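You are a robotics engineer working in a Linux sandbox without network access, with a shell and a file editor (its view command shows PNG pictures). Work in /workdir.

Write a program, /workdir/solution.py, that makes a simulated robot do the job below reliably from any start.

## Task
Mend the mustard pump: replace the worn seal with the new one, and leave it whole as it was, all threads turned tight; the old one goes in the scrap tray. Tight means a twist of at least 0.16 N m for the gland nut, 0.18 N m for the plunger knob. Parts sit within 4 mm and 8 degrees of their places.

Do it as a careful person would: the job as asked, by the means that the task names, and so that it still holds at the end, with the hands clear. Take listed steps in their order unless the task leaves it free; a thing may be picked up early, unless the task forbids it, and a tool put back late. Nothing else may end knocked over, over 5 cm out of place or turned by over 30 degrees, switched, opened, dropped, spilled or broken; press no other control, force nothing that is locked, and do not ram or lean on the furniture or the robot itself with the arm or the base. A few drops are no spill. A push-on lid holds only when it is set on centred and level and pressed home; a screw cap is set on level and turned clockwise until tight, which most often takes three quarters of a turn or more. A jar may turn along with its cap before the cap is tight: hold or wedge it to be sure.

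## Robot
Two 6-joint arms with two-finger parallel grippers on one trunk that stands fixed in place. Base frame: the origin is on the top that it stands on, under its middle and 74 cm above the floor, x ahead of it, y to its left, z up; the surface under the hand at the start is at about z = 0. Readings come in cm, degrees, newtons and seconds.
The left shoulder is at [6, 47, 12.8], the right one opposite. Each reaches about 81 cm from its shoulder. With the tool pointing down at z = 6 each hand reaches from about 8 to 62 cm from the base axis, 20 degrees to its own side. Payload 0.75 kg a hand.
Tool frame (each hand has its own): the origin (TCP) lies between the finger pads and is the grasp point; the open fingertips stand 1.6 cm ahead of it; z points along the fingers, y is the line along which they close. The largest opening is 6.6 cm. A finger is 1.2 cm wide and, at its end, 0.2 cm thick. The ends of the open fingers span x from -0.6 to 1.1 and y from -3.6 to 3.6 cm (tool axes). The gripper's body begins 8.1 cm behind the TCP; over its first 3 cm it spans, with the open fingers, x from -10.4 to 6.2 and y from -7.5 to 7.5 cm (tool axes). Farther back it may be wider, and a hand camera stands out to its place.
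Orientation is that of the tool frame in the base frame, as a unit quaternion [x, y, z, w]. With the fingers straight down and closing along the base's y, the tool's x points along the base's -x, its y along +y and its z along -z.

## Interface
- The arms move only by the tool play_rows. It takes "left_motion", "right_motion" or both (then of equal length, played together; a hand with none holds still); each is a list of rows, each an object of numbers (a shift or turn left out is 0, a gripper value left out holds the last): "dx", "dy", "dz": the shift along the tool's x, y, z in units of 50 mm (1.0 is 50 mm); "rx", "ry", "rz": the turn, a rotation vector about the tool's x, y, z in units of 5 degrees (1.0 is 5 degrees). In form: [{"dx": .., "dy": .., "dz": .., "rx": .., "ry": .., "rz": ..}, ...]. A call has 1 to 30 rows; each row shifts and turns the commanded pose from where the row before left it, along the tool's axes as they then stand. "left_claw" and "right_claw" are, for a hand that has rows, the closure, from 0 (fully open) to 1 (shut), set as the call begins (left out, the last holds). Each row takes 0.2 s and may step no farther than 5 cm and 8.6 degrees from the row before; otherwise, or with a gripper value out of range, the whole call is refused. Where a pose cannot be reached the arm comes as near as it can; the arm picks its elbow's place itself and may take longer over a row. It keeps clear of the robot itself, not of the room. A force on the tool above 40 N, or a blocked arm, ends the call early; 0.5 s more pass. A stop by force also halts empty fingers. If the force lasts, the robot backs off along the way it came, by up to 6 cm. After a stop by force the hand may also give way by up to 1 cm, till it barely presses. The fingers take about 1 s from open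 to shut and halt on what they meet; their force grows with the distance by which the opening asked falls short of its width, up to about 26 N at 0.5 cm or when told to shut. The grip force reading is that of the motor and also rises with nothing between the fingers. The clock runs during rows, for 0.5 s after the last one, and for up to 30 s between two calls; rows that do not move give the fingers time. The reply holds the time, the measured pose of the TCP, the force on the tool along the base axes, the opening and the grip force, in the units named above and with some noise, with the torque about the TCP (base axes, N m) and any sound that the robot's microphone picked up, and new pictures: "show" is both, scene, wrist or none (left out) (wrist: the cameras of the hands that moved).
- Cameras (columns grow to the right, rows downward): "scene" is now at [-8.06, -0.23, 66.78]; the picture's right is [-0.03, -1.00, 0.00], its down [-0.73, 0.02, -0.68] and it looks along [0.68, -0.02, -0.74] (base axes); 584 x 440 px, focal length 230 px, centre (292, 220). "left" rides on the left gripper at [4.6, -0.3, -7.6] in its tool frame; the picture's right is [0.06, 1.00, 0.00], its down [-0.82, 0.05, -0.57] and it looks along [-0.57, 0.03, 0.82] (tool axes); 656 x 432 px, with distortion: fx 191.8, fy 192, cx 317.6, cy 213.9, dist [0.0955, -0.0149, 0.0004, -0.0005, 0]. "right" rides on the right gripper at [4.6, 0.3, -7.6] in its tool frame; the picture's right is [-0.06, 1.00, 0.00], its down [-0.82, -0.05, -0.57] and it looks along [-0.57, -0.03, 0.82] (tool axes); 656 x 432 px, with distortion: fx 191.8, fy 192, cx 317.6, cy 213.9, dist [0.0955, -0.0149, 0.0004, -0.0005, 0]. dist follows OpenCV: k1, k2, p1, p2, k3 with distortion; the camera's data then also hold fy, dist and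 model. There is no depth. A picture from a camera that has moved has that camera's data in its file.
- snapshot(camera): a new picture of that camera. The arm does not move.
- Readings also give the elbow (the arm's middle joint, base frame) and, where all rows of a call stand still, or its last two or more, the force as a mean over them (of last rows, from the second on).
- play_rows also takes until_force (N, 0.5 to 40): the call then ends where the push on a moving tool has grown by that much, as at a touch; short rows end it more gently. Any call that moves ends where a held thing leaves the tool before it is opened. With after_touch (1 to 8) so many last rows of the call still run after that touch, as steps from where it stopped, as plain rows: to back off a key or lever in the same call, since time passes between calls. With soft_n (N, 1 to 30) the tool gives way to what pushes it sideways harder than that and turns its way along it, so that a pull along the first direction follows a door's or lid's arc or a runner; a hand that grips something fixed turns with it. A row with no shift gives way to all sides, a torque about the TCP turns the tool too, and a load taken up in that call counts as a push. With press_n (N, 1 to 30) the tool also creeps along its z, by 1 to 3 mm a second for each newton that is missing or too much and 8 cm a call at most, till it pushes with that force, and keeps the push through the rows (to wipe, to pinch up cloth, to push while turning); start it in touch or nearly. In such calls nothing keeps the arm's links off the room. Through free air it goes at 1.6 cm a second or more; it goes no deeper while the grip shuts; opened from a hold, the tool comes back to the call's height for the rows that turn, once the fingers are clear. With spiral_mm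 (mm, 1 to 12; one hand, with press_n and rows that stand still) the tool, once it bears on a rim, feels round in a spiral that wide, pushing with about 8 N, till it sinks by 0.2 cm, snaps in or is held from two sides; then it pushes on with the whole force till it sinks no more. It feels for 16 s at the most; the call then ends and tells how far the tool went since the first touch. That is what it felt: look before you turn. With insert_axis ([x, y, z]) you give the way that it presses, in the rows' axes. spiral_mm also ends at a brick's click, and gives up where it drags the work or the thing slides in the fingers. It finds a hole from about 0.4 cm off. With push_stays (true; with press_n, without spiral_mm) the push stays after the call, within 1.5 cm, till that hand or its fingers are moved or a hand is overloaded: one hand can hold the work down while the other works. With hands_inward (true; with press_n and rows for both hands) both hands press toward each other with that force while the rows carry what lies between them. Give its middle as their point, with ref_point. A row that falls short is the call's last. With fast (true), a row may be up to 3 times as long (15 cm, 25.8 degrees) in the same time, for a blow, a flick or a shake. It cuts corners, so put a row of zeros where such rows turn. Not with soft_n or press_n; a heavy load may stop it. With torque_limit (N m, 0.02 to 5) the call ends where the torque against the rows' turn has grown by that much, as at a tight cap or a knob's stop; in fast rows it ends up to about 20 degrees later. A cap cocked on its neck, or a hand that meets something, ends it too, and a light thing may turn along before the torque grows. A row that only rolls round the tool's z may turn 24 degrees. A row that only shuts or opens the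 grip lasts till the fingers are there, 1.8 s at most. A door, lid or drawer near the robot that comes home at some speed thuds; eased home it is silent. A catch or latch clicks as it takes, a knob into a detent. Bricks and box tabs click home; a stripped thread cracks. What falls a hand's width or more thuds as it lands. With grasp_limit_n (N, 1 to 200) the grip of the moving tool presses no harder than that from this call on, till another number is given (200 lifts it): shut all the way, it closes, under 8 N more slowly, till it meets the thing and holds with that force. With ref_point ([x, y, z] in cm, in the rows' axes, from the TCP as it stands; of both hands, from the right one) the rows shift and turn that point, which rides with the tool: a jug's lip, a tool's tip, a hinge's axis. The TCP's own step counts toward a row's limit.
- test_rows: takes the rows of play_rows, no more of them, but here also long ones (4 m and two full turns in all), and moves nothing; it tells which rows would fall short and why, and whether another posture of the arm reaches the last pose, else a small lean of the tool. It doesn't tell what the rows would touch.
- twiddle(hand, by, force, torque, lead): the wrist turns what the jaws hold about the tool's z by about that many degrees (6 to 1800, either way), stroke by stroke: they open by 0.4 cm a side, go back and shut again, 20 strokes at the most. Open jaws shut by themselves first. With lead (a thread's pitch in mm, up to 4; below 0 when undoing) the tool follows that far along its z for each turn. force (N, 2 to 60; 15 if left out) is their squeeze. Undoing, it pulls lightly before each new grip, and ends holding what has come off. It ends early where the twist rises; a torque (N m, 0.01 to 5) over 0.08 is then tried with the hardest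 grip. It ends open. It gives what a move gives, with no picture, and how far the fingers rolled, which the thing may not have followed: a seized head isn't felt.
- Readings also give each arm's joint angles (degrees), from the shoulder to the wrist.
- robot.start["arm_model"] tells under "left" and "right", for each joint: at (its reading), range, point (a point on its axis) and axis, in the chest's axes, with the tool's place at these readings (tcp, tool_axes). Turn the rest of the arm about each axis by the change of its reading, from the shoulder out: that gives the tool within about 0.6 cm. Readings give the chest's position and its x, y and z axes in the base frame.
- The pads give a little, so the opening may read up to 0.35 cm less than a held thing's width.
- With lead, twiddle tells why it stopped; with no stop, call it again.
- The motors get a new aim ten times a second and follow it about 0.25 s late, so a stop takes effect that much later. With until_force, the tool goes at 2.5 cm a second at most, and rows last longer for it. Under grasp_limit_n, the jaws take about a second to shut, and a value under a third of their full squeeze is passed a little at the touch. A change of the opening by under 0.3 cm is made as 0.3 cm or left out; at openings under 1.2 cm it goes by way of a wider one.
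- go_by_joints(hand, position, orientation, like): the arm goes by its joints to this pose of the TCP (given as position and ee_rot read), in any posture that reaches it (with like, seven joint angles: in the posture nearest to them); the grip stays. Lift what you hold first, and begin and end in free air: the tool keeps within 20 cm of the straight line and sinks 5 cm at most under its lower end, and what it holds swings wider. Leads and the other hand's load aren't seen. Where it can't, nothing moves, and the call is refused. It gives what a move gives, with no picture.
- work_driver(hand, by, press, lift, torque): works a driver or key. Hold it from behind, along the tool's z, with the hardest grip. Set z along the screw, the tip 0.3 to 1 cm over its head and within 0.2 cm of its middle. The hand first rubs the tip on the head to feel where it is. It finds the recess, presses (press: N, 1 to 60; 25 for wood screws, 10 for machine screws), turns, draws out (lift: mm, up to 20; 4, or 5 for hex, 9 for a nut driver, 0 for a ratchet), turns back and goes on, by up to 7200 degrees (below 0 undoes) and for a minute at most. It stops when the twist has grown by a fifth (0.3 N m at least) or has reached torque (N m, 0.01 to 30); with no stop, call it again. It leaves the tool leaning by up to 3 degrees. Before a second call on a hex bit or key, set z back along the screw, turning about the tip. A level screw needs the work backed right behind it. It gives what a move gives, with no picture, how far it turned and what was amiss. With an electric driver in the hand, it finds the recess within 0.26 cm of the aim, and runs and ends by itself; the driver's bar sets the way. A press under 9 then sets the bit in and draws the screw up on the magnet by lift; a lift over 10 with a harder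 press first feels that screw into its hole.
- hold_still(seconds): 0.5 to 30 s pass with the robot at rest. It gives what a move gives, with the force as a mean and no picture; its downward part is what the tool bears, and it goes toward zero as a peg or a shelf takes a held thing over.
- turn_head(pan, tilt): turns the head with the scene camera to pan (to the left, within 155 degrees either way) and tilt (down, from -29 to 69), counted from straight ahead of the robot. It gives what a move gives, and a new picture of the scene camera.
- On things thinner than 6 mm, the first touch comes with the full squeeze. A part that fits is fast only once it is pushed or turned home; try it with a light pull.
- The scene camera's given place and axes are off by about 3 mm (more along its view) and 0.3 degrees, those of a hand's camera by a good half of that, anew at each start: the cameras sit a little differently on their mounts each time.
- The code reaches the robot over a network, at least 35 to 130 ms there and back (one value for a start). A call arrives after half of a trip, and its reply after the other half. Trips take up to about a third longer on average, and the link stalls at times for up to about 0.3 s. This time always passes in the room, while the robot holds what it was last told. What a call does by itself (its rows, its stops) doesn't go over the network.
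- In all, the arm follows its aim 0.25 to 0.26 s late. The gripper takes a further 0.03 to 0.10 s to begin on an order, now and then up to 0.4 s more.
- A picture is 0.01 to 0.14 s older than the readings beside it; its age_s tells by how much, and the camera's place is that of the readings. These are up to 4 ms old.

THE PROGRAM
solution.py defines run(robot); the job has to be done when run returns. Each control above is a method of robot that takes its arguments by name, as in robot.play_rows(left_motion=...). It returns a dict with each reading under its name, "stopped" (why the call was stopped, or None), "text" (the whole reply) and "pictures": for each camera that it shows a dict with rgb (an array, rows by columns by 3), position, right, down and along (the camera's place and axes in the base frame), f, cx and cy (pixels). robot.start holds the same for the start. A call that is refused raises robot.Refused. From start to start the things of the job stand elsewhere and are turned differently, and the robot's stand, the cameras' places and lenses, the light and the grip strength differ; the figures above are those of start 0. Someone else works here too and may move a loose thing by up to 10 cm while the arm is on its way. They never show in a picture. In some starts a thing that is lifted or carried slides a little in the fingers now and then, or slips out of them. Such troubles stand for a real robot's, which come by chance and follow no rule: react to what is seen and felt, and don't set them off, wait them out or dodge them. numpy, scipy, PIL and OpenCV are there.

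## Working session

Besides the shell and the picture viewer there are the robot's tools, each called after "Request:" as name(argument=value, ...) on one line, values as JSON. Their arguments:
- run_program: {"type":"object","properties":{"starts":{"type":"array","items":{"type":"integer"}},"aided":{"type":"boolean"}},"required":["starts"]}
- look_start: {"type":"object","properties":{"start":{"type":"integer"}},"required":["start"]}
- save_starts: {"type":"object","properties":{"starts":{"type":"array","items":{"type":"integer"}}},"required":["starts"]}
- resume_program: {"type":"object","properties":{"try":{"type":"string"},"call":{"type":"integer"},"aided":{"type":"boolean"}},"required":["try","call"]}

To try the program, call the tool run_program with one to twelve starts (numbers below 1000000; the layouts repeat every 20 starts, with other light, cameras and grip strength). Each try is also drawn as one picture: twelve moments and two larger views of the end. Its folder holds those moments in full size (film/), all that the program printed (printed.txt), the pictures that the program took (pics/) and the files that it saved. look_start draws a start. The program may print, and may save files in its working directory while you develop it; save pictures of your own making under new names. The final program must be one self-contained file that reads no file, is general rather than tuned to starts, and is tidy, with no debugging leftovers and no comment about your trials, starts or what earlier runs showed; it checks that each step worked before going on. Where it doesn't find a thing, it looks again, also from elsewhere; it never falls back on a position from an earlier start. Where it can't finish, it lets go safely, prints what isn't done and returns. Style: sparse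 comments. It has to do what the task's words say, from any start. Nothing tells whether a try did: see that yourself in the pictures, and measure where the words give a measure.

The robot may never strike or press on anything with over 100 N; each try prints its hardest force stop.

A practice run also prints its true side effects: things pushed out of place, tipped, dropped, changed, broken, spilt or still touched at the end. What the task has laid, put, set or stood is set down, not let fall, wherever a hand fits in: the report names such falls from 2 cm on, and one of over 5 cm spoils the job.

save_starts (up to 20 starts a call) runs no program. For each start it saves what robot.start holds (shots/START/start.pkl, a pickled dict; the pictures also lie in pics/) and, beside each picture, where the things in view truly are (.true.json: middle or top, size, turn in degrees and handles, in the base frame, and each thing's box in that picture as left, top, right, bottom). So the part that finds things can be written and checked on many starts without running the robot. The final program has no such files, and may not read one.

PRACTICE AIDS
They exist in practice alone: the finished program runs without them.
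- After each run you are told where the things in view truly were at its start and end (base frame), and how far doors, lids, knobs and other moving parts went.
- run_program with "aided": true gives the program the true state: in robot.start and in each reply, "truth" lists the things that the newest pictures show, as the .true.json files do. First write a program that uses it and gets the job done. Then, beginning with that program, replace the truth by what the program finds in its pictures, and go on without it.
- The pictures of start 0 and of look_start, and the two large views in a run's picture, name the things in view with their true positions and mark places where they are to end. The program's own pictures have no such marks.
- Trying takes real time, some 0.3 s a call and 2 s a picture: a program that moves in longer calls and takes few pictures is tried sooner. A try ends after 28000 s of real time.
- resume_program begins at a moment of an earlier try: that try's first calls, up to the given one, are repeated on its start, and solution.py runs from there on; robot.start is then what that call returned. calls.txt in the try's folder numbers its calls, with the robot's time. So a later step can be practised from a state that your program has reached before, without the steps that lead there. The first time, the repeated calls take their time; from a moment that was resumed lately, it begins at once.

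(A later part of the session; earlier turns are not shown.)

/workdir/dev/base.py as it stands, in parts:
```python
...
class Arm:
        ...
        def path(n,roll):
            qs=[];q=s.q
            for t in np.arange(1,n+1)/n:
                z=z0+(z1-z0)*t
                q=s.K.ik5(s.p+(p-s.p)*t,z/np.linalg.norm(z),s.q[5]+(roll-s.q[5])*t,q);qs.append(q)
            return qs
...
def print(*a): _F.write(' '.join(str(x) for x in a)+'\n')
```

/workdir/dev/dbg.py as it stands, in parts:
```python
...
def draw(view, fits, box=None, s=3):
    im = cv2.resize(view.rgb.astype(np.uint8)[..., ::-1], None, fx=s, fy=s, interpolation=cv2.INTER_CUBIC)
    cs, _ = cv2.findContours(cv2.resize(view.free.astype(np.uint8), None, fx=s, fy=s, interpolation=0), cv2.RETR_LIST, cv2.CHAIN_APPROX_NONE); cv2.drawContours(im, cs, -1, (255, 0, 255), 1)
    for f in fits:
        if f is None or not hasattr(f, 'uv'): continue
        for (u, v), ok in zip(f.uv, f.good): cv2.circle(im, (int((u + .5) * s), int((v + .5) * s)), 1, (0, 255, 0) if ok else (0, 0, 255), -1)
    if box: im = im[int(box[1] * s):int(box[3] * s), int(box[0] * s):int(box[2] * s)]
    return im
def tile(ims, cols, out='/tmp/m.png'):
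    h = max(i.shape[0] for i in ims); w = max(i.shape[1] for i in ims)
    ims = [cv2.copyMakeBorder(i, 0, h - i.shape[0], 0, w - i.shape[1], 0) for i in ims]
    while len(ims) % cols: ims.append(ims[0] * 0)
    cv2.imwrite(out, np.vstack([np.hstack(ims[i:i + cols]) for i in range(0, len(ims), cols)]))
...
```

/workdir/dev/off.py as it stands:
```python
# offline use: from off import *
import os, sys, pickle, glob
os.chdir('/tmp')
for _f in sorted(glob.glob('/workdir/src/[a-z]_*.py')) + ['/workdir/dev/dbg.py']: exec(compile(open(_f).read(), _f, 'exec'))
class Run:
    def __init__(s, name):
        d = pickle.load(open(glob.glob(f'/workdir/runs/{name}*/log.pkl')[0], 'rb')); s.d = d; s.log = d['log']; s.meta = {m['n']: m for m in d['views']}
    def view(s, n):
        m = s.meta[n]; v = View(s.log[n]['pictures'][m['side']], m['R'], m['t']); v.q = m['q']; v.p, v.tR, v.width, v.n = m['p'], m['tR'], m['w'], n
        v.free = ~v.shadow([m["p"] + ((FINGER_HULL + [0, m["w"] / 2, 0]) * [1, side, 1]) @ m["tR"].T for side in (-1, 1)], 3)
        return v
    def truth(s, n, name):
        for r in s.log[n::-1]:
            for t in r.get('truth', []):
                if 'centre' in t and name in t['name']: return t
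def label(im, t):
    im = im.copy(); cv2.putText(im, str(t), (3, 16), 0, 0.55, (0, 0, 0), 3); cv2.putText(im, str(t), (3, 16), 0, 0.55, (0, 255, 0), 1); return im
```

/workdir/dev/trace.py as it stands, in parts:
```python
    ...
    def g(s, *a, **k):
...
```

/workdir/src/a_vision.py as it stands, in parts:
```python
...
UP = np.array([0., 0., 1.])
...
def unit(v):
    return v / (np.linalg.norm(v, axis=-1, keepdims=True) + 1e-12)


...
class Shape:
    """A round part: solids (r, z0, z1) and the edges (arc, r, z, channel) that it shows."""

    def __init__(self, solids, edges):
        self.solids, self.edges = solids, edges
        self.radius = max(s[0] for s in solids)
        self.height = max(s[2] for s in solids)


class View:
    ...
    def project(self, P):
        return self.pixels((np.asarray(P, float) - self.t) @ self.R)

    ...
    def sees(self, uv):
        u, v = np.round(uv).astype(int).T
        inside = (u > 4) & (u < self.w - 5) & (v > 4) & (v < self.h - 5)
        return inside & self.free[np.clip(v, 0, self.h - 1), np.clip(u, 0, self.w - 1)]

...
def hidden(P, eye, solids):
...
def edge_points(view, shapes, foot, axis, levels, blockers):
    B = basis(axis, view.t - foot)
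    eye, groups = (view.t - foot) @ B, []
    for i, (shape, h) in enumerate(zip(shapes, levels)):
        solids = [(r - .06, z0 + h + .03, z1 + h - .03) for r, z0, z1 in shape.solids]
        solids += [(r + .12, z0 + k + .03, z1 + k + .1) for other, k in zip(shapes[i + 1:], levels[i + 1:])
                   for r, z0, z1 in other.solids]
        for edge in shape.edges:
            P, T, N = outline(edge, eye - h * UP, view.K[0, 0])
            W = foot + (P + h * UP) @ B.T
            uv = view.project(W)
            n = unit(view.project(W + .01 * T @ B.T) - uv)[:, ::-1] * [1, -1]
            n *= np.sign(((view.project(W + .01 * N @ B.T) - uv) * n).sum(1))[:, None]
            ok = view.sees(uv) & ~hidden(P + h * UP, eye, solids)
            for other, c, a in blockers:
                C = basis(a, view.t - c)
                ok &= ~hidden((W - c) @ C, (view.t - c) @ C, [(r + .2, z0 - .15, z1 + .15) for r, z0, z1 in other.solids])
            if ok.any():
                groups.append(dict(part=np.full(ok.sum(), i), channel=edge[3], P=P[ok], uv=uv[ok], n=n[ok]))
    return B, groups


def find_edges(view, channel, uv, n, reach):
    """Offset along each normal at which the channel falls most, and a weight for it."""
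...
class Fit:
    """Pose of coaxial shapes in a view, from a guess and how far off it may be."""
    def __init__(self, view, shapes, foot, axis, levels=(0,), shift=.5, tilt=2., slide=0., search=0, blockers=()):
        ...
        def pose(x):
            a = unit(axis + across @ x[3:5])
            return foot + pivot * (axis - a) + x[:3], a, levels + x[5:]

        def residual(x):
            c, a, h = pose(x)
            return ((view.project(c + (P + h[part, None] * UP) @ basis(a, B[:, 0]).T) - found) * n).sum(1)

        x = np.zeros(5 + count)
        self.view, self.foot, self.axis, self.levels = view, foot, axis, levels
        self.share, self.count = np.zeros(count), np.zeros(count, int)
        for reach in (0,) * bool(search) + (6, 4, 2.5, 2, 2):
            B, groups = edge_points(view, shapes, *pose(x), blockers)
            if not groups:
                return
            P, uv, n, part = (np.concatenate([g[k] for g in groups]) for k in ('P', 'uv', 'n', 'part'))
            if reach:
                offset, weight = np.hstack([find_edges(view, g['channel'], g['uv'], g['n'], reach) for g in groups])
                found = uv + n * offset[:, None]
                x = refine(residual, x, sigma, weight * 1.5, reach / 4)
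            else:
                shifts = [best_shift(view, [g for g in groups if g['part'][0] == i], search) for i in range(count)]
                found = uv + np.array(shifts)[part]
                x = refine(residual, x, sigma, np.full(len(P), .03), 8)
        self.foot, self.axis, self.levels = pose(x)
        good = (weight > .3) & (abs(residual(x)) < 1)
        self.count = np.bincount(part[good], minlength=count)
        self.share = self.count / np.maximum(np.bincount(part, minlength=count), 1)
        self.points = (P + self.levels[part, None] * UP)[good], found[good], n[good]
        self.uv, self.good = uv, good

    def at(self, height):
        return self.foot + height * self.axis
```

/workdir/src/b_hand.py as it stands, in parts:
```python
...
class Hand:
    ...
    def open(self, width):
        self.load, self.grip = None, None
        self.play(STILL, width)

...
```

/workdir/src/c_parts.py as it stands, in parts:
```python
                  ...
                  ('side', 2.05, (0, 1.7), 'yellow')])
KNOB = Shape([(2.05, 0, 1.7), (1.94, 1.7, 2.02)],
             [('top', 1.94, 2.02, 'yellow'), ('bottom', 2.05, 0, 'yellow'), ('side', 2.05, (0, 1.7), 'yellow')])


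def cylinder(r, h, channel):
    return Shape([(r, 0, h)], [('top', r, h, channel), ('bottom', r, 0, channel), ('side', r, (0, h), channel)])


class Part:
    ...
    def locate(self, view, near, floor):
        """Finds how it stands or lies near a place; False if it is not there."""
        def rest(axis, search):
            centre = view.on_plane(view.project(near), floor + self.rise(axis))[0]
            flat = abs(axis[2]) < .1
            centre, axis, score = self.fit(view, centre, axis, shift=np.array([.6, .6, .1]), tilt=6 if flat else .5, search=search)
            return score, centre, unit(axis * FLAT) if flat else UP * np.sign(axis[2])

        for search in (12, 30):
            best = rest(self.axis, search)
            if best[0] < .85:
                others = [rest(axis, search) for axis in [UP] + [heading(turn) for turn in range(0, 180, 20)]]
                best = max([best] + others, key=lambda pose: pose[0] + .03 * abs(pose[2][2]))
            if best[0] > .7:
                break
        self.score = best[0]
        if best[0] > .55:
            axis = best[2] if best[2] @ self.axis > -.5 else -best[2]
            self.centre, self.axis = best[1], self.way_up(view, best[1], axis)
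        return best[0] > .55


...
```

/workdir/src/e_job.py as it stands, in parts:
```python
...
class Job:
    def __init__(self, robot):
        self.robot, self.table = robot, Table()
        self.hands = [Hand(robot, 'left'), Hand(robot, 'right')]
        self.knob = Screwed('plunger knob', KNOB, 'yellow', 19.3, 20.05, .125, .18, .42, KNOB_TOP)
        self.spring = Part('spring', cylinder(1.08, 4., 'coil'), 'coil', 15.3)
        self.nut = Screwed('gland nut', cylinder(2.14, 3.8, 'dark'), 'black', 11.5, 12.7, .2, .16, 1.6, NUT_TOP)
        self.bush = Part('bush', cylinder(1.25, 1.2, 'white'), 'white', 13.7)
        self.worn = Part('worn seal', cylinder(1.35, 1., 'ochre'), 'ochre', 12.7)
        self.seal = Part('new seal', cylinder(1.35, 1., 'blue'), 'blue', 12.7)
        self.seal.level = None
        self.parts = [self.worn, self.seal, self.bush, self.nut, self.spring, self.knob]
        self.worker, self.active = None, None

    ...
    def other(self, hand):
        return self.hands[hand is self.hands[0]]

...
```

View /tmp/m.png

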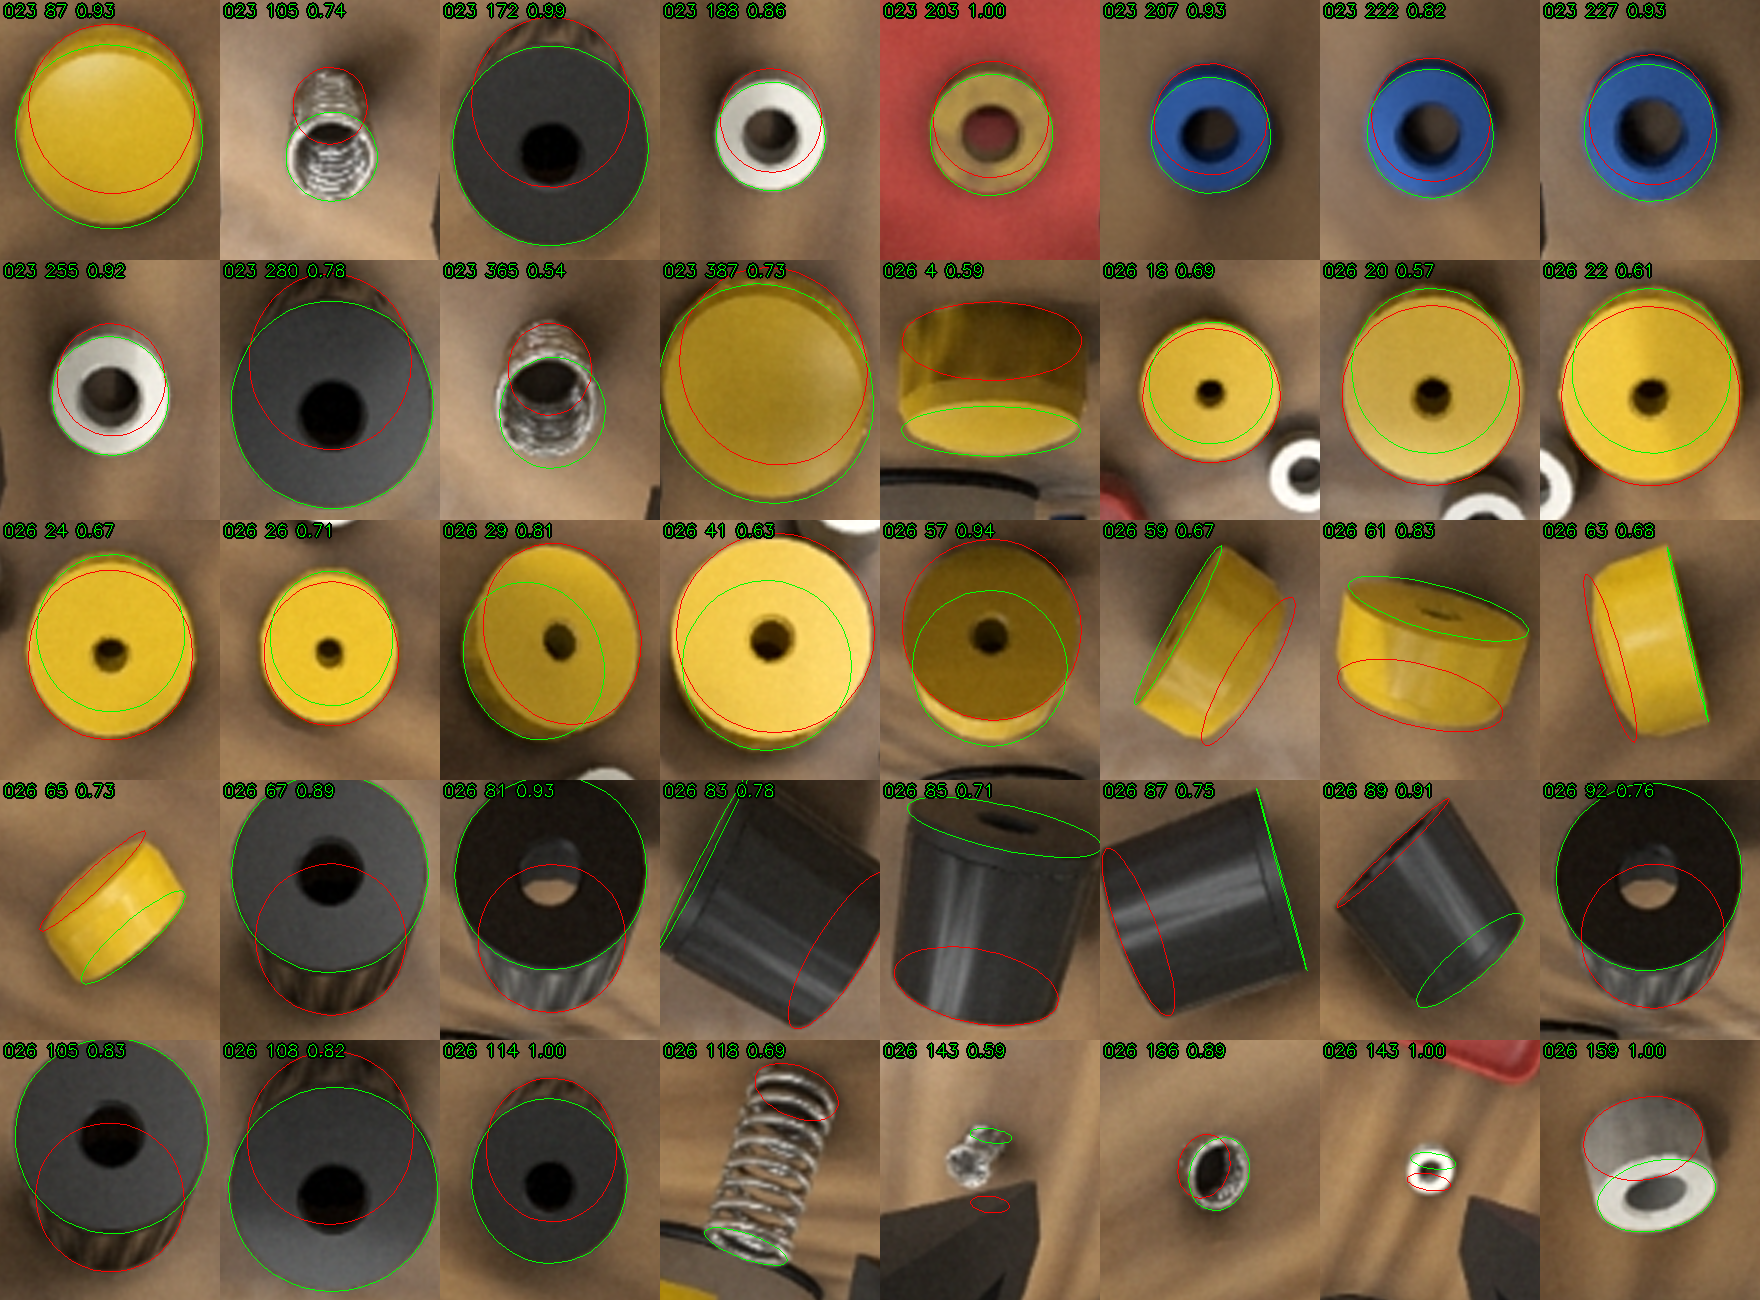

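View /tmp/m2.png

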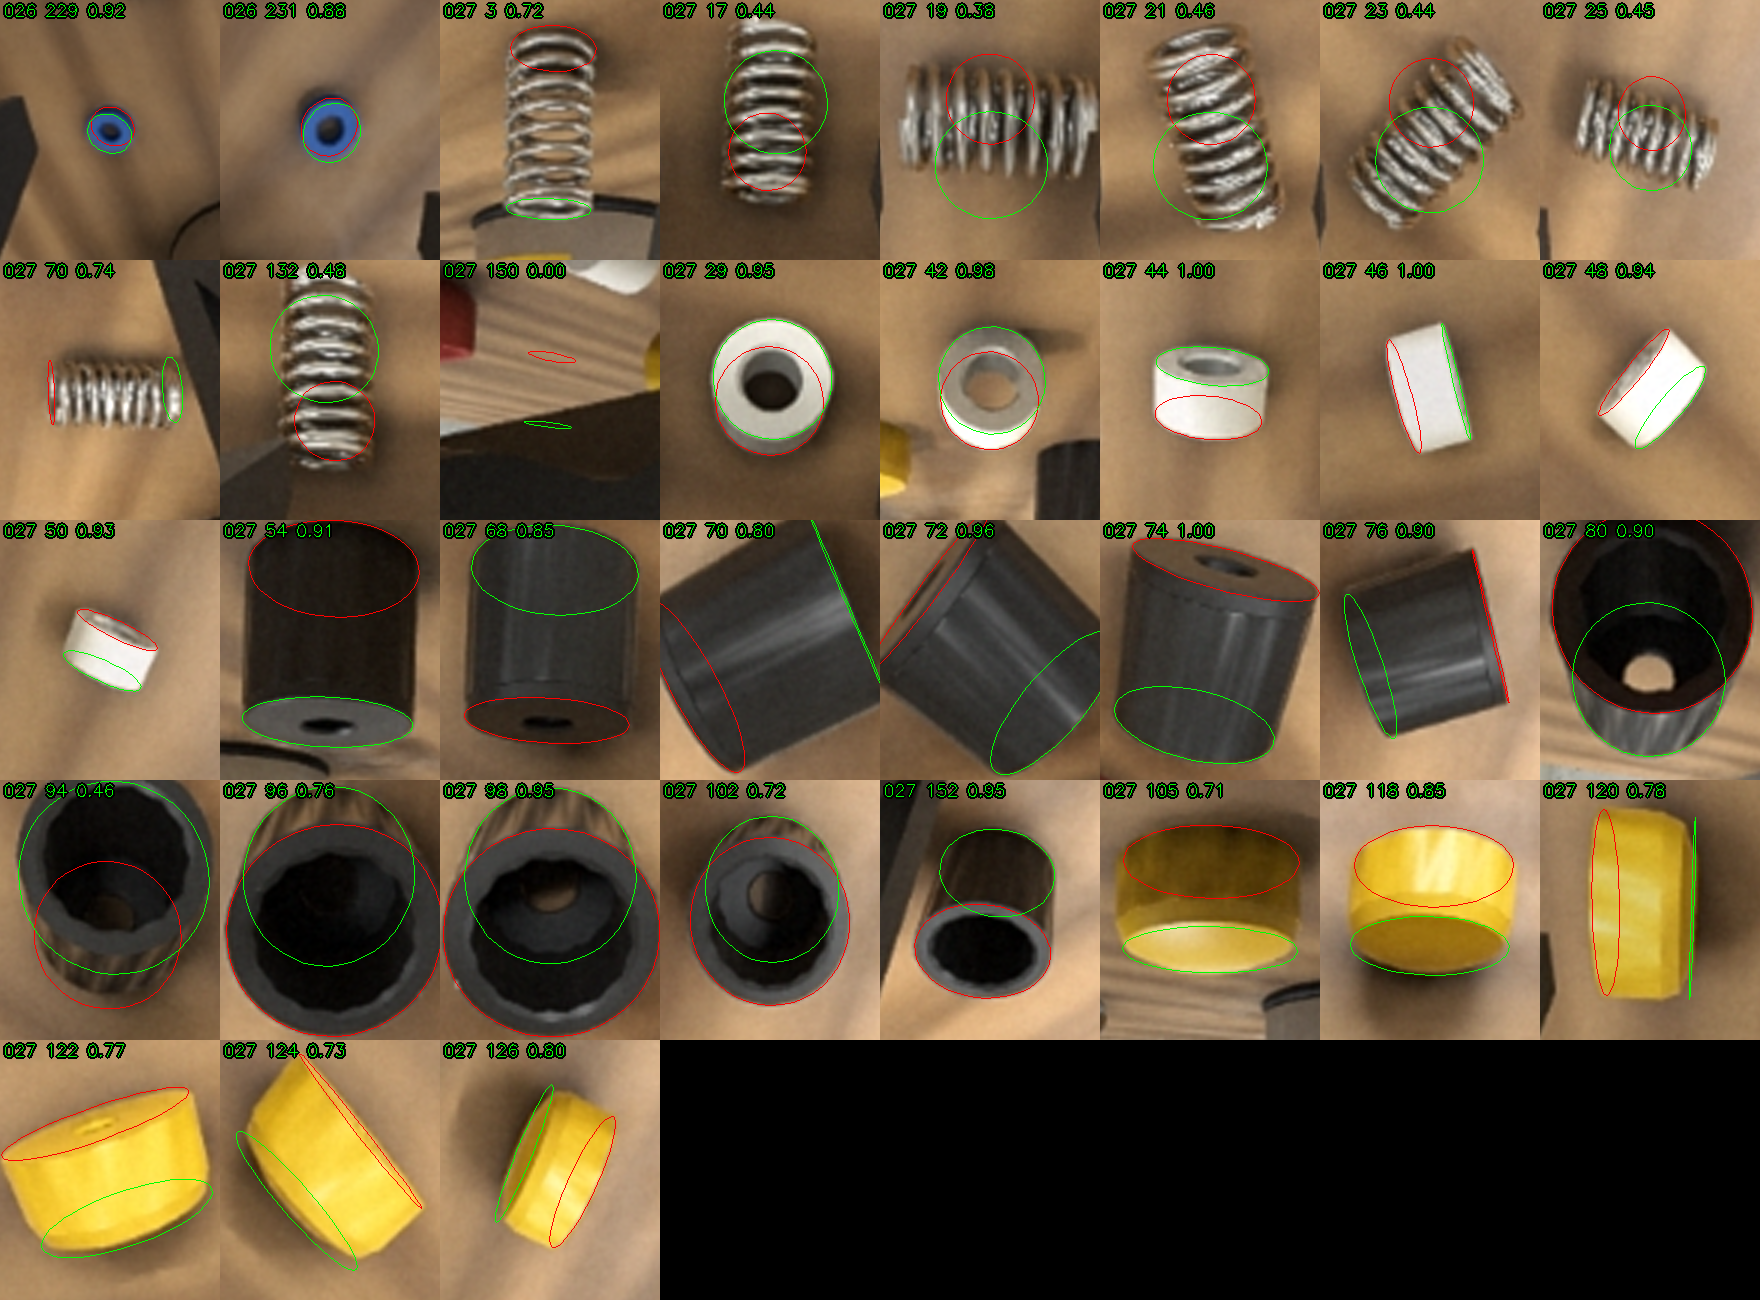

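```bash
cd /workdir && python - <<'E'
p='src/a_vision.py'; s=open(p).read()
s=s.replace('''    """A round part: solids (r, z0, z1) and the edges (arc, r, z, channel) that it shows."""

    def __init__(self, solids, edges):
        self.solids, self.edges = solids, edges
''','''    """A round part: solids (r, z0, z1) and the edges (arc, r, z, channel) that it shows, true to within rough."""

    def __init__(self, solids, edges, rough=0.):
        self.solids, self.edges, self.rough = solids, edges, rough
''')
s=s.replace('''        x = np.zeros(5 + count)
        self.view''','''        x, slack = np.zeros(5 + count), max(1, shapes[0].rough * view.K[0, 0] / np.linalg.norm(view.t - foot))
        self.view''')
s=s.replace('''                offset, weight = np.hstack([find_edges(view, g['channel'], g['uv'], g['n'], reach) for g in groups])
''','''                reach = max(reach, round(1.5 * slack))
                offset, weight = np.hstack([find_edges(view, g['channel'], g['uv'], g['n'], reach) for g in groups])
''')
s=s.replace("(abs(residual(x)) < 1)\n        self.count","(abs(residual(x)) < slack)\n        self.count")
open(p,'w').write(s)
p='src/c_parts.py'; s=open(p).read()
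s=s.replace('''KNOB = Shape([(2.05, 0, 1.7), (1.94, 1.7, 2.02)],
             [('top', 1.94, 2.02, 'yellow'), ('bottom', 2.05, 0, 'yellow'), ('side', 2.05, (0, 1.7), 'yellow')])
''','''KNOB = Shape([(2.07, 0, 1.7), (1.86, 1.7, 2.15)],
             [('top', 1.86, 2.15, 'yellow'), ('bottom', 2.07, 0, 'yellow'), ('side', 2.07, (0, 1.7), 'yellow')], .08)
''')
s=s.replace('''def cylinder(r, h, channel):
    return Shape([(r, 0, h)], [('top', r, h, channel), ('bottom', r, 0, channel), ('side', r, (0, h), channel)])
''','''def cylinder(r, h, channel, rough=.07):
    return Shape([(r, 0, h)], [('top', r, h, channel), ('bottom', r, 0, channel), ('side', r, (0, h), channel)], rough)
''')
s=s.replace("pose[0] + .03 * abs(pose[2][2])","pose[0] + .08 * abs(pose[2][2])").replace("best[0] > .55","best[0] > .45")
open(p,'w').write(s)
p='src/e_job.py'; s=open(p).read()
s=s.replace("cylinder(1.08, 4., 'coil')","cylinder(1.08, 4., 'coil', .14)")
open(p,'w').write(s)
E
python /tmp/l1.py | cut -c1-110
```

```text
023 87 knob True 0.89 err [ 0.01 -0.08 -0.19] [0. 0. 1.] true tilt 0 ratio 1.01 0.2s
023 105 spring True 0.89 err [ 0.07  0.22 -0.04] [0. 0. 1.] true tilt 0 ratio None 0.2s
023 172 nut True 0.99 err [-0.01 -0.12  0.1 ] [0. 0. 1.] true tilt 0 ratio 1.02 0.1s
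023 188 bush True 0.86 err [ 0.01  0.13 -0.03] [0. 0. 1.] true tilt 0 ratio None 0.1s
023 203 worn True 1.00 err [0.2  0.05 0.02] [0. 0. 1.] true tilt 0 ratio None 0.1s
023 207 new True 0.93 err [ 0.34 -0.08 -0.11] [0. 0. 1.] true tilt 0 ratio None 0.1s
023 222 new True 0.82 err [ 0.4   0.23 -0.07] [0. 0. 1.] true tilt 0 ratio None 0.8s
023 227 new True 0.93 err [-0.26  0.08  0.08] [0. 0. 1.] true tilt 0 ratio None 0.1s
023 255 bush True 0.92 err [ 0.01  0.09 -0.  ] [0. 0. 1.] true tilt 0 ratio None 0.1s
023 280 nut True 0.78 err [ 0.06 -0.18  0.15] [0. 0. 1.] true tilt 0 ratio 1.01 0.9s
023 365 spring True 0.70 err [ 0.07  0.16 -0.1 ] [0. 0. 1.] true tilt 0 ratio None 1.6s
023 387 knob True 0.77 err [-0.04 -0.09 -0.18] [0. 0. 1.] true tilt 0 ratio 0.97 0.8s
026 4 knob True 0.48 err [-0.13 -0.21 -0.2 ] [0. 0. 1.] true tilt 0 ratio None 1.7s
026 18 knob True 0.61 err [-0.1  -0.02  0.1 ] [-0. -0. -1.] true tilt 180 ratio 0.26 1.5s
026 20 knob True 0.54 err [-0.15  0.02  0.1 ] [-0. -0. -1.] true tilt 180 ratio 0.31 1.5s
026 22 knob True 0.55 err [ 0.01 -0.14  0.15] [-0. -0. -1.] true tilt 180 ratio 0.36 1.6s
026 24 knob True 0.64 err [ 0.11 -0.13  0.15] [-0. -0. -1.] true tilt 180 ratio 0.43 1.8s
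026 26 knob True 0.65 err [0.16 0.15 0.05] [-0. -0. -1.] true tilt 180 ratio 0.45 1.9s
026 29 knob True 0.82 err [ 0.38 -0.26 -0.02] [-0. -0. -1.] true tilt 180 ratio 0.60 1.0s
026 41 knob True 0.58 err [-0.25 -0.17  0.13] [-0. -0. -1.] true tilt 180 ratio 0.26 2.0s
026 57 knob True 0.77 err [ 0.05 -0.01 -0.04] [0.64 0.77 0.  ] true tilt 90 ratio 0.93 1.0s
026 59 knob True 0.64 err [ 0.03 -0.05 -0.03] [ 0.45  0.89 -0.  ] true tilt 90 ratio None 2.0s
026 61 knob True 0.66 err [ 0.12  0.09 -0.08] [ 0.49  0.87 -0.  ] true tilt 90 ratio None 2.0s
026 63 knob True 0.50 err [ 0.07 -0.08 -0.05] [ 0.5   0.87 -0.  ] true tilt 90 ratio None 1.9s
026 65 knob True 0.65 err [ 0.1   0.1  -0.05] [0.49 0.87 0.  ] true tilt 90 ratio None 1.9s
026 67 nut True 0.89 err [-0.02 -0.15  0.12] [0. 0. 1.] true tilt 0 ratio 1.01 0.2s
026 81 nut True 0.93 err [-0.05 -0.36  0.06] [ 0.47  0.88 -0.  ] true tilt 90 ratio 1.04 1.0s
026 83 nut True 0.78 err [ 0.   -0.28  0.02] [0.47 0.88 0.  ] true tilt 90 ratio None 1.0s
026 85 nut True 0.71 err [ 0.02 -0.27  0.06] [0.45 0.89 0.  ] true tilt 90 ratio None 1.0s
026 87 nut True 0.75 err [ 0.04 -0.25 -0.05] [0.46 0.89 0.  ] true tilt 90 ratio None 1.0s
026 89 nut True 0.91 err [ 0.02 -0.19 -0.07] [ 0.47  0.88 -0.  ] true tilt 90 ratio None 1.0s
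026 92 nut True 0.76 err [-0.05 -0.4   0.  ] [ 0.46  0.89 -0.  ] true tilt 90 ratio 0.96 1.0s
026 105 nut True 0.83 err [ 0.02 -0.19  0.09] [0. 0. 1.] true tilt 0 ratio 0.99 1.0s
026 108 nut True 0.82 err [ 0.13 -0.19  0.14] [0. 0. 1.] true tilt 0 ratio 1.04 1.0s
026 114 nut True 1.00 err [ 0.08 -0.18  0.05] [0. 0. 1.] true tilt 0 ratio 1.00 0.2s
026 118 spring True 0.79 err [ 0.55 -0.38 -0.  ] [0. 0. 1.] true tilt 0 ratio None 1.2s
026 143 spring True 0.56 err [ 0.07  0.13 -0.  ] [0. 0. 1.] true tilt 0 ratio None 2.1s
026 186 spring True 0.89 err [ 0.1   0.29 -0.02] [0. 0. 1.] true tilt 0 ratio None 0.2s
026 143 bush True 1.00 err [-0.04  0.37  0.65] [-0.2   0.98  0.  ] true tilt 0 ratio None 0.8s
026 159 bush True 1.00 err [-0.04 -0.45  0.07] [0. 0. 1.] true tilt 0 ratio None 0.2s
026 229 new True 0.92 err [ 0.38  0.05 -0.01] [0. 0. 1.] true tilt 0 ratio None 0.1s
026 231 new True 0.88 err [ 0.43 -0.04 -0.02] [0. 0. 1.] true tilt 0 ratio None 0.1s
027 3 spring True 0.85 err [ 0.56 -0.46  0.02] [0. 0. 1.] true tilt 0 ratio None 1.0s
027 17 spring True 0.83 err [ 0.43 -0.06 -0.18] [ 1.   -0.01 -0.  ] true tilt 90 ratio None 1.1s
027 19 spring True 0.55 err [ 0.24  0.21 -0.05] [-0.98  0.18  0.  ] true tilt 90 ratio None 2.3s
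027 21 spring True 0.74 err [ 0.33  0.29 -0.15] [-0.99  0.14  0.  ] true tilt 90 ratio None 1.1s
027 23 spring True 0.52 err [ 0.02  0.11 -0.06] [ 1.   -0.07  0.  ] true tilt 90 ratio None 2.3s
027 25 spring True 0.57 err [ 0.29  0.2  -0.03] [ 1.   -0.02  0.  ] true tilt 90 ratio None 2.2s
027 70 spring True 0.74 err [ 0.11  0.38 -0.07] [1.   0.09 0.  ] true tilt 90 ratio None 1.0s
027 132 spring True 0.84 err [ 0.44  0.07 -0.16] [ 1.    0.07 -0.  ] true tilt 90 ratio None 0.9s
027 150 spring False 0.00 err None [0. 0. 1.] true tilt 90 ratio None 1.8s
027 29 bush True 0.95 err [ 0.22 -0.02  0.03] [0. 0. 1.] true tilt 0 ratio None 0.1s
027 42 bush True 0.98 err [-0.01 -0.44 -0.07] [0.01 1.   0.  ] true tilt 90 ratio None 0.9s
027 44 bush True 1.00 err [ 0.12 -0.15 -0.07] [ 0.01  1.   -0.  ] true tilt 90 ratio None 0.9s
027 46 bush True 1.00 err [ 0.13 -0.14 -0.05] [ 0.  1. -0.] true tilt 90 ratio None 0.9s
027 48 bush True 0.94 err [ 0.13 -0.09 -0.06] [-0.02  1.    0.  ] true tilt 90 ratio None 0.9s
027 50 bush True 0.93 err [ 0.09 -0.02 -0.06] [-0.03  1.    0.  ] true tilt 90 ratio None 0.8s
027 54 nut True 0.91 err [-0.07 -0.2   0.04] [0. 0. 1.] true tilt 0 ratio None 0.1s
027 68 nut True 0.85 err [0.31 0.2  0.1 ] [ 0.86  0.5  -0.  ] true tilt 90 ratio None 1.0s
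027 70 nut True 0.80 err [ 0.16  0.23 -0.06] [0.85 0.53 0.  ] true tilt 90 ratio None 1.0s
027 72 nut True 0.96 err [ 0.18  0.26 -0.04] [ 0.86  0.51 -0.  ] true tilt 90 ratio None 1.0s
027 74 nut True 1.00 err [0.12 0.27 0.03] [ 0.86  0.51 -0.  ] true tilt 90 ratio None 1.0s
027 76 nut True 0.90 err [ 0.12  0.32 -0.12] [ 0.85  0.53 -0.  ] true tilt 90 ratio None 0.9s
027 80 nut True 0.90 err [-0.08  0.19  0.07] [-0.86 -0.5   0.  ] true tilt 90 ratio 0.47 1.0s
027 94 nut True 0.46 err [-0.03 -0.22  0.03] [-0. -0. -1.] true tilt 180 ratio 0.24 1.9s
027 96 nut True 0.76 err [0.17 0.23 0.1 ] [-0. -0. -1.] true tilt 180 ratio 0.14 1.0s
027 98 nut True 0.95 err [0.15 0.25 0.14] [-0. -0. -1.] true tilt 180 ratio 0.27 0.1s
027 102 nut True 0.72 err [0.15 0.29 0.07] [-0. -0. -1.] true tilt 180 ratio 0.15 1.1s
027 152 nut True 0.95 err [0.14 0.24 0.19] [-0. -0. -1.] true tilt 180 ratio 0.06 0.1s
027 105 knob True 0.63 err [-0.68 -0.51 -0.27] [0. 0. 1.] true tilt 0 ratio None 2.0s
027 118 knob True 0.81 err [-1.66 -0.42  0.93] [ 1.  0. -0.] true tilt 0 ratio None 2.0s
027 120 knob True 0.64 err [-1.44 -0.47  0.99] [ 1.    0.02 -0.  ] true tilt 0 ratio None 1.7s
027 122 knob True 0.79 err [-1.52 -0.5   0.91] [ 1. -0.  0.] true tilt 0 ratio None 1.9s
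027 124 knob True 0.54 err [-1.76 -0.4   1.01] [ 1.    0.02 -0.  ] true tilt 0 ratio None 1.8s
027 126 knob True 0.81 err [-1.49 -0.33  0.93] [ 1. -0. -0.] true tilt 0 ratio None 0.9s
```

```bash
cd /workdir && python - <<'E'
p='src/a_vision.py'; s=open(p).read()
s=s.replace('''        solids = [(r - .06, z0 + h + .03, z1 + h - .03) for r, z0, z1 in shape.solids]
        solids += [(r + .12, z0 + k + .03, z1 + k + .1) for other, k in zip(shapes[i + 1:], levels[i + 1:])
                   for r, z0, z1 in other.solids]
''','''        own = [(r - .06, z0 + .03, z1 - .03) for r, z0, z1 in shape.solids]
        above = [(r + .12, z0 + k + .03, z1 + k + .1) for other, k in zip(shapes[i + 1:], levels[i + 1:])
                 for r, z0, z1 in other.solids]
''')
s=s.replace('''            ok = view.sees(uv) & ~hidden(P + h * UP, eye, solids)
''','''            ok = view.sees(uv) & ~hidden(P, eye - h * UP, own) & ~hidden(P + h * UP, eye, above)
            if edge[0] == 'top':
                ok &= ~hidden(P, 2 * P - eye + h * UP, own)
''')
open(p,'w').write(s)
E
cat > /tmp/k1.py <<'E'
import sys; sys.path.insert(0,'/workdir/dev')
from off import *
V=[]
r=Run('027')
for n in (118,120,122,124,126): V.append((r.view(n),np.array(r.truth(n,'knob')['centre'])-[.5,.35,0]+[-1.5,-.42,.95],np.array([1.,0,0])))
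V.append((r.view(105),np.array(r.truth(105,'knob')['centre'])-[.5,.35,0],UP))
r=Run('026')
for n in (57,59,61,63,65): V.append((r.view(n),np.array(r.truth(n,'knob')['centre'])-[.5,.35,0],unit(np.array([-.49,-.87,0]))))
for n in (18,20,22,24,29,41): V.append((r.view(n),np.array(r.truth(n,'knob')['centre'])-[.5,.35,0],-UP))
V.append((r.view(4),np.array(r.truth(4,'knob')['centre'])-[.5,.35,0],UP))
r=Run('023')
for n in (87,387): V.append((r.view(n),np.array(r.truth(n,'knob')['centre'])-[.5,.35,0],UP))
def ev(r1,z1,r2,z2,rough=0):
    S=Shape([(r1,0,z1),(r2,z1,z2)],[('top',r2,z2,'yellow'),('top',r1,z1,'yellow'),('bottom',r1,0,'yellow'),('side',r1,(0,z1),'yellow')],rough)
    F=[Fit(v,[S],c-a*z2/2,a,shift=np.array([.6,.6,.1]),tilt=6 if abs(a[2])<.1 else .5,search=12) for v,c,a in V]
    return F
for prm in [(2.05,1.75,1.8,2.2),(2.1,1.75,1.8,2.2),(2.1,1.7,1.9,2.2),(2.1,1.6,1.8,2.2),(2.1,1.6,1.7,2.2),(2.1,1.8,1.7,2.2),(2.1,1.7,1.8,2.1),(2.15,1.7,1.8,2.2)]:
    s=np.array([f.share[0] for f in ev(*prm)]); print(prm,s.mean().round(3),s)
F=ev(2.1,1.7,1.8,2.2)
ims=[]
for f in F:
    u,w=f.view.project(f.at(1.1)); ims.append(label(draw(f.view,[f],(u-45,w-45,u+45,w+45),4),f.view.n))
tile(ims,5)
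E
python /tmp/k1.py
```

```text
(2.05, 1.75, 1.8, 2.2) 0.777 [0.86 0.6  0.79 0.53 0.78 0.42 1.   0.5  0.75 0.52 0.68 1.   0.82 0.96 0.96 1.   0.94 0.47 1.   0.95]
(2.1, 1.75, 1.8, 2.2) 0.727 [0.75 0.55 0.74 0.55 0.7  0.48 1.   0.61 0.74 0.5  0.64 0.88 0.79 0.86 0.83 0.81 0.79 0.55 0.8  0.94]
(2.1, 1.7, 1.9, 2.2) 0.741 [0.67 0.73 0.65 0.52 0.68 0.53 1.   0.59 0.65 0.52 0.64 0.9  0.79 0.9  0.85 0.97 0.81 0.49 1.   0.95]
(2.1, 1.6, 1.8, 2.2) 0.755 [0.74 0.55 0.74 0.48 0.73 0.5  1.   0.58 0.73 0.5  0.62 0.92 0.84 0.93 0.88 0.98 0.9  0.52 1.   0.95]
(2.1, 1.6, 1.7, 2.2) 0.773 [0.88 0.52 0.76 0.47 0.73 0.61 1.   0.65 0.73 0.5  0.62 0.92 0.84 0.93 0.88 0.98 0.9  0.61 1.   0.94]
(2.1, 1.8, 1.7, 2.2) 0.746 [0.83 0.73 0.67 0.48 0.7  0.71 0.98 0.64 0.7  0.52 0.66 0.9  0.79 0.81 0.85 0.79 0.77 0.7  0.82 0.88]
(2.1, 1.7, 1.8, 2.1) 0.803 [0.91 0.76 0.81 0.55 0.74 0.7  1.   0.71 0.76 0.53 0.68 0.9  0.81 0.91 0.87 0.96 0.85 0.7  0.95 0.94]
(2.15, 1.7, 1.8, 2.2) 0.639 [0.72 0.47 0.66 0.48 0.56 0.64 0.98 0.53 0.69 0.4  0.52 0.6  0.77 0.87 0.61 0.54 0.75 0.64 0.48 0.86]
```

View /tmp/m.png

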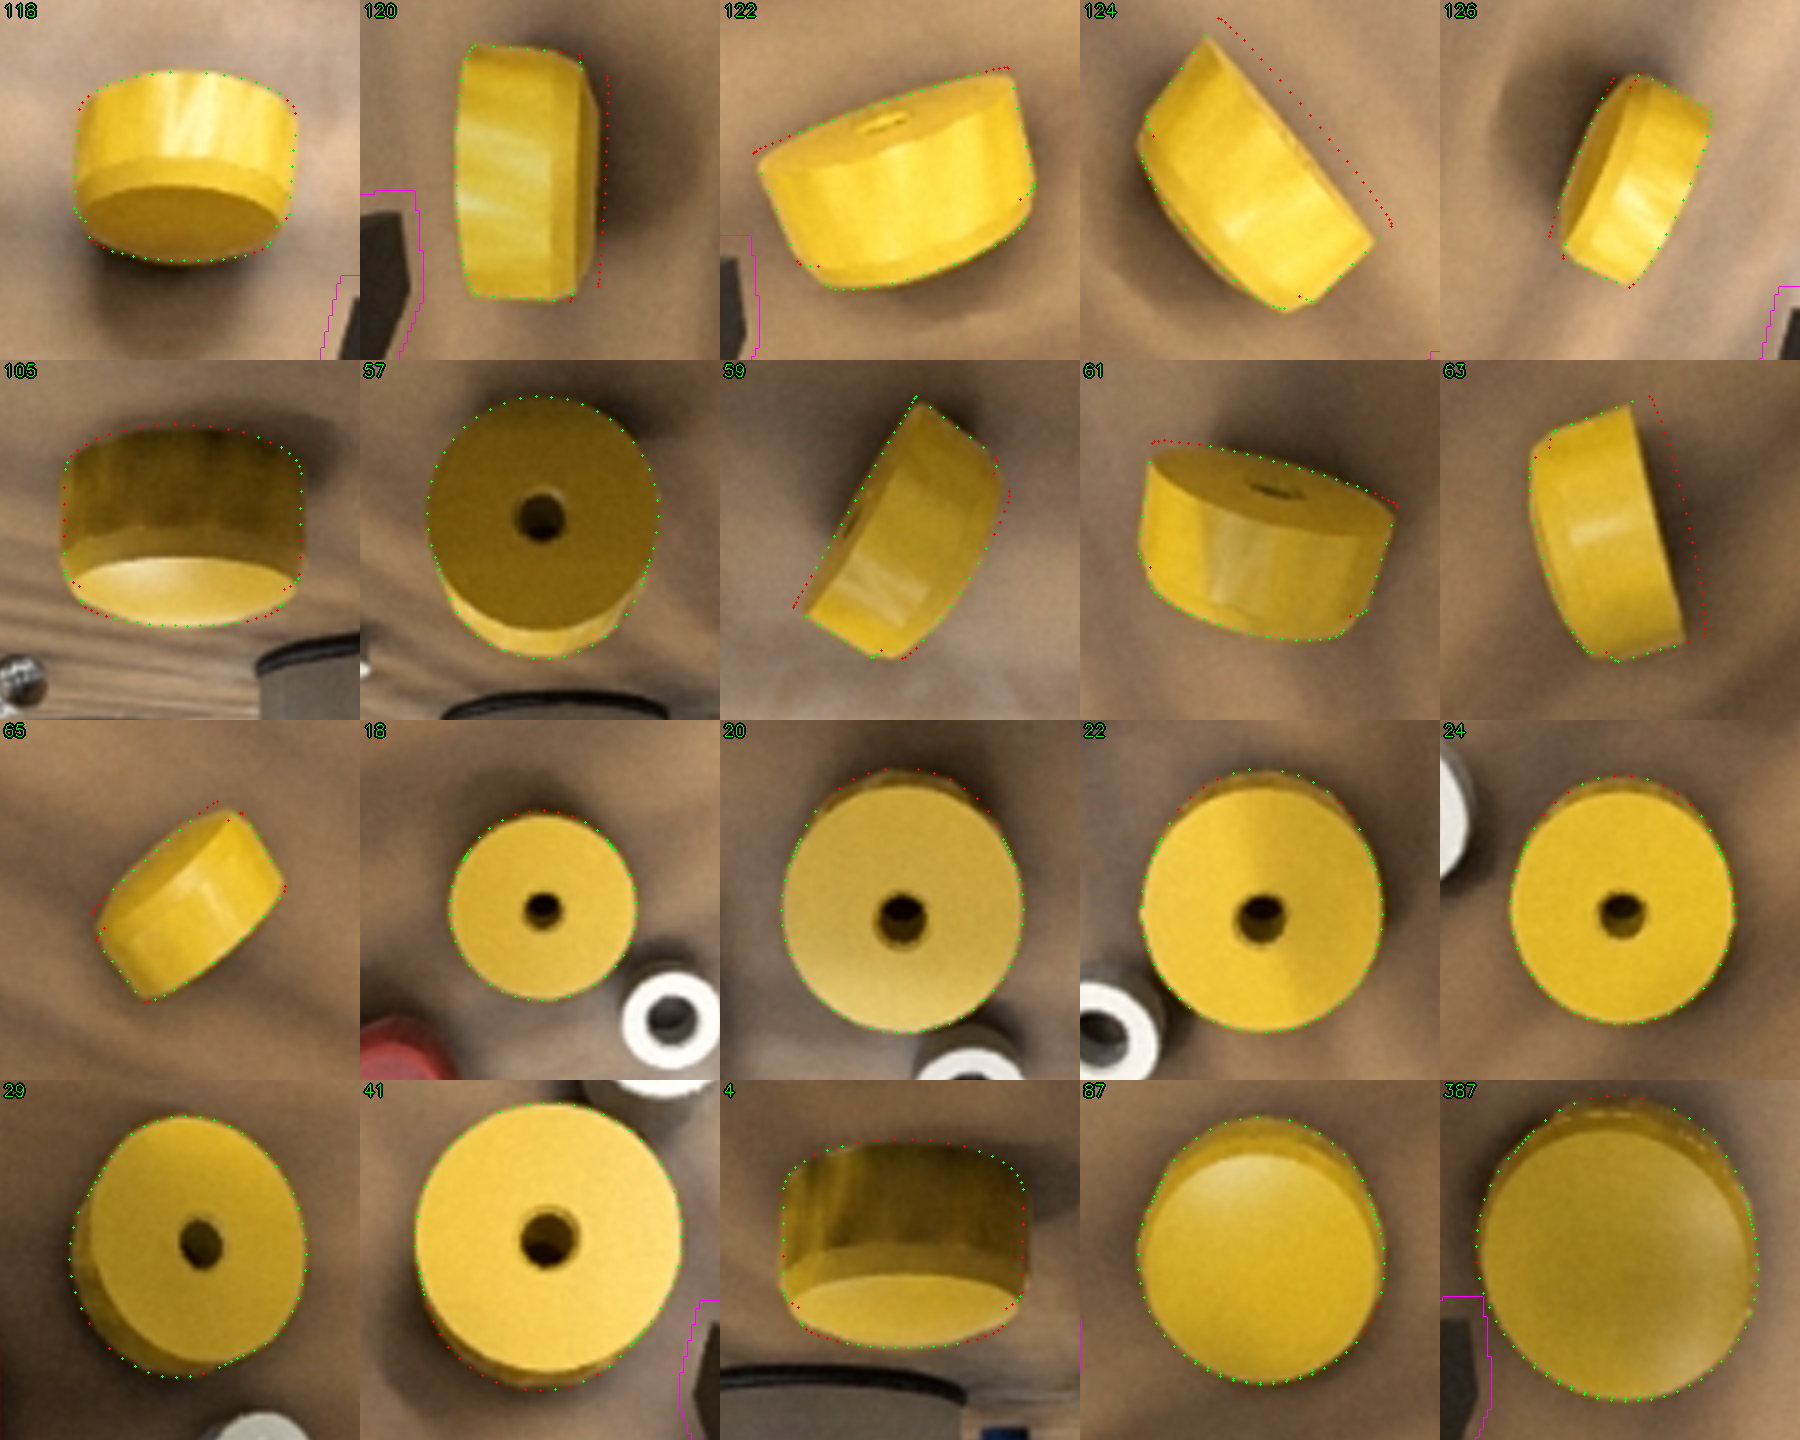

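```bash
cd /workdir && python - <<'E'
s=open('/tmp/k1.py').read()
s=s[:s.index('for prm in')]+'''
x=np.array([2.07,1.6,1.78,1.95]); 
def sc(x): return np.mean([f.share[0] for f in ev(*x)])
best=sc(x); print(x,best)
for st in (.08,.04,.02):
    for rep in range(2):
        for i in range(4):
            for d in (-st,st):
                y=x.copy(); y[i]+=d; v=sc(y)
                if v>best: best,x=v,y
    print(x,best)
print(np.array([f.share[0] for f in ev(*x)]), np.array([f.share[0] for f in ev(*x,.07)]))
print(np.array([f.foot[2] for f in ev(*x)]))
'''
open('/tmp/k2.py','w').write(s)
E
python /tmp/k2.py
```

```text
[2.07 1.6  1.78 1.95] 0.9015873147060578
[2.07 1.44 1.78 1.87] 0.9317339071748283
[2.03 1.44 1.78 1.87] 0.9379506162588058
[2.03 1.44 1.78 1.87] 0.9379506162588058
[0.98 0.81 0.98 0.91 0.9  0.86 1.   0.95 0.94 0.93 0.94 1.   0.91 0.98 0.96 0.98 0.95 0.82 1.   0.96] [0.98 0.81 0.98 0.91 0.9  0.86 1.   0.95 0.94 0.93 0.94 1.   0.91 0.98 0.96 0.98 0.95 0.82 1.   0.96]
[2.15 2.08 2.16 2.09 2.03 0.18 2.17 2.12 2.18 2.13 2.08 2.18 2.23 2.27 2.25 2.24 2.28 0.13 0.23 0.21]
```

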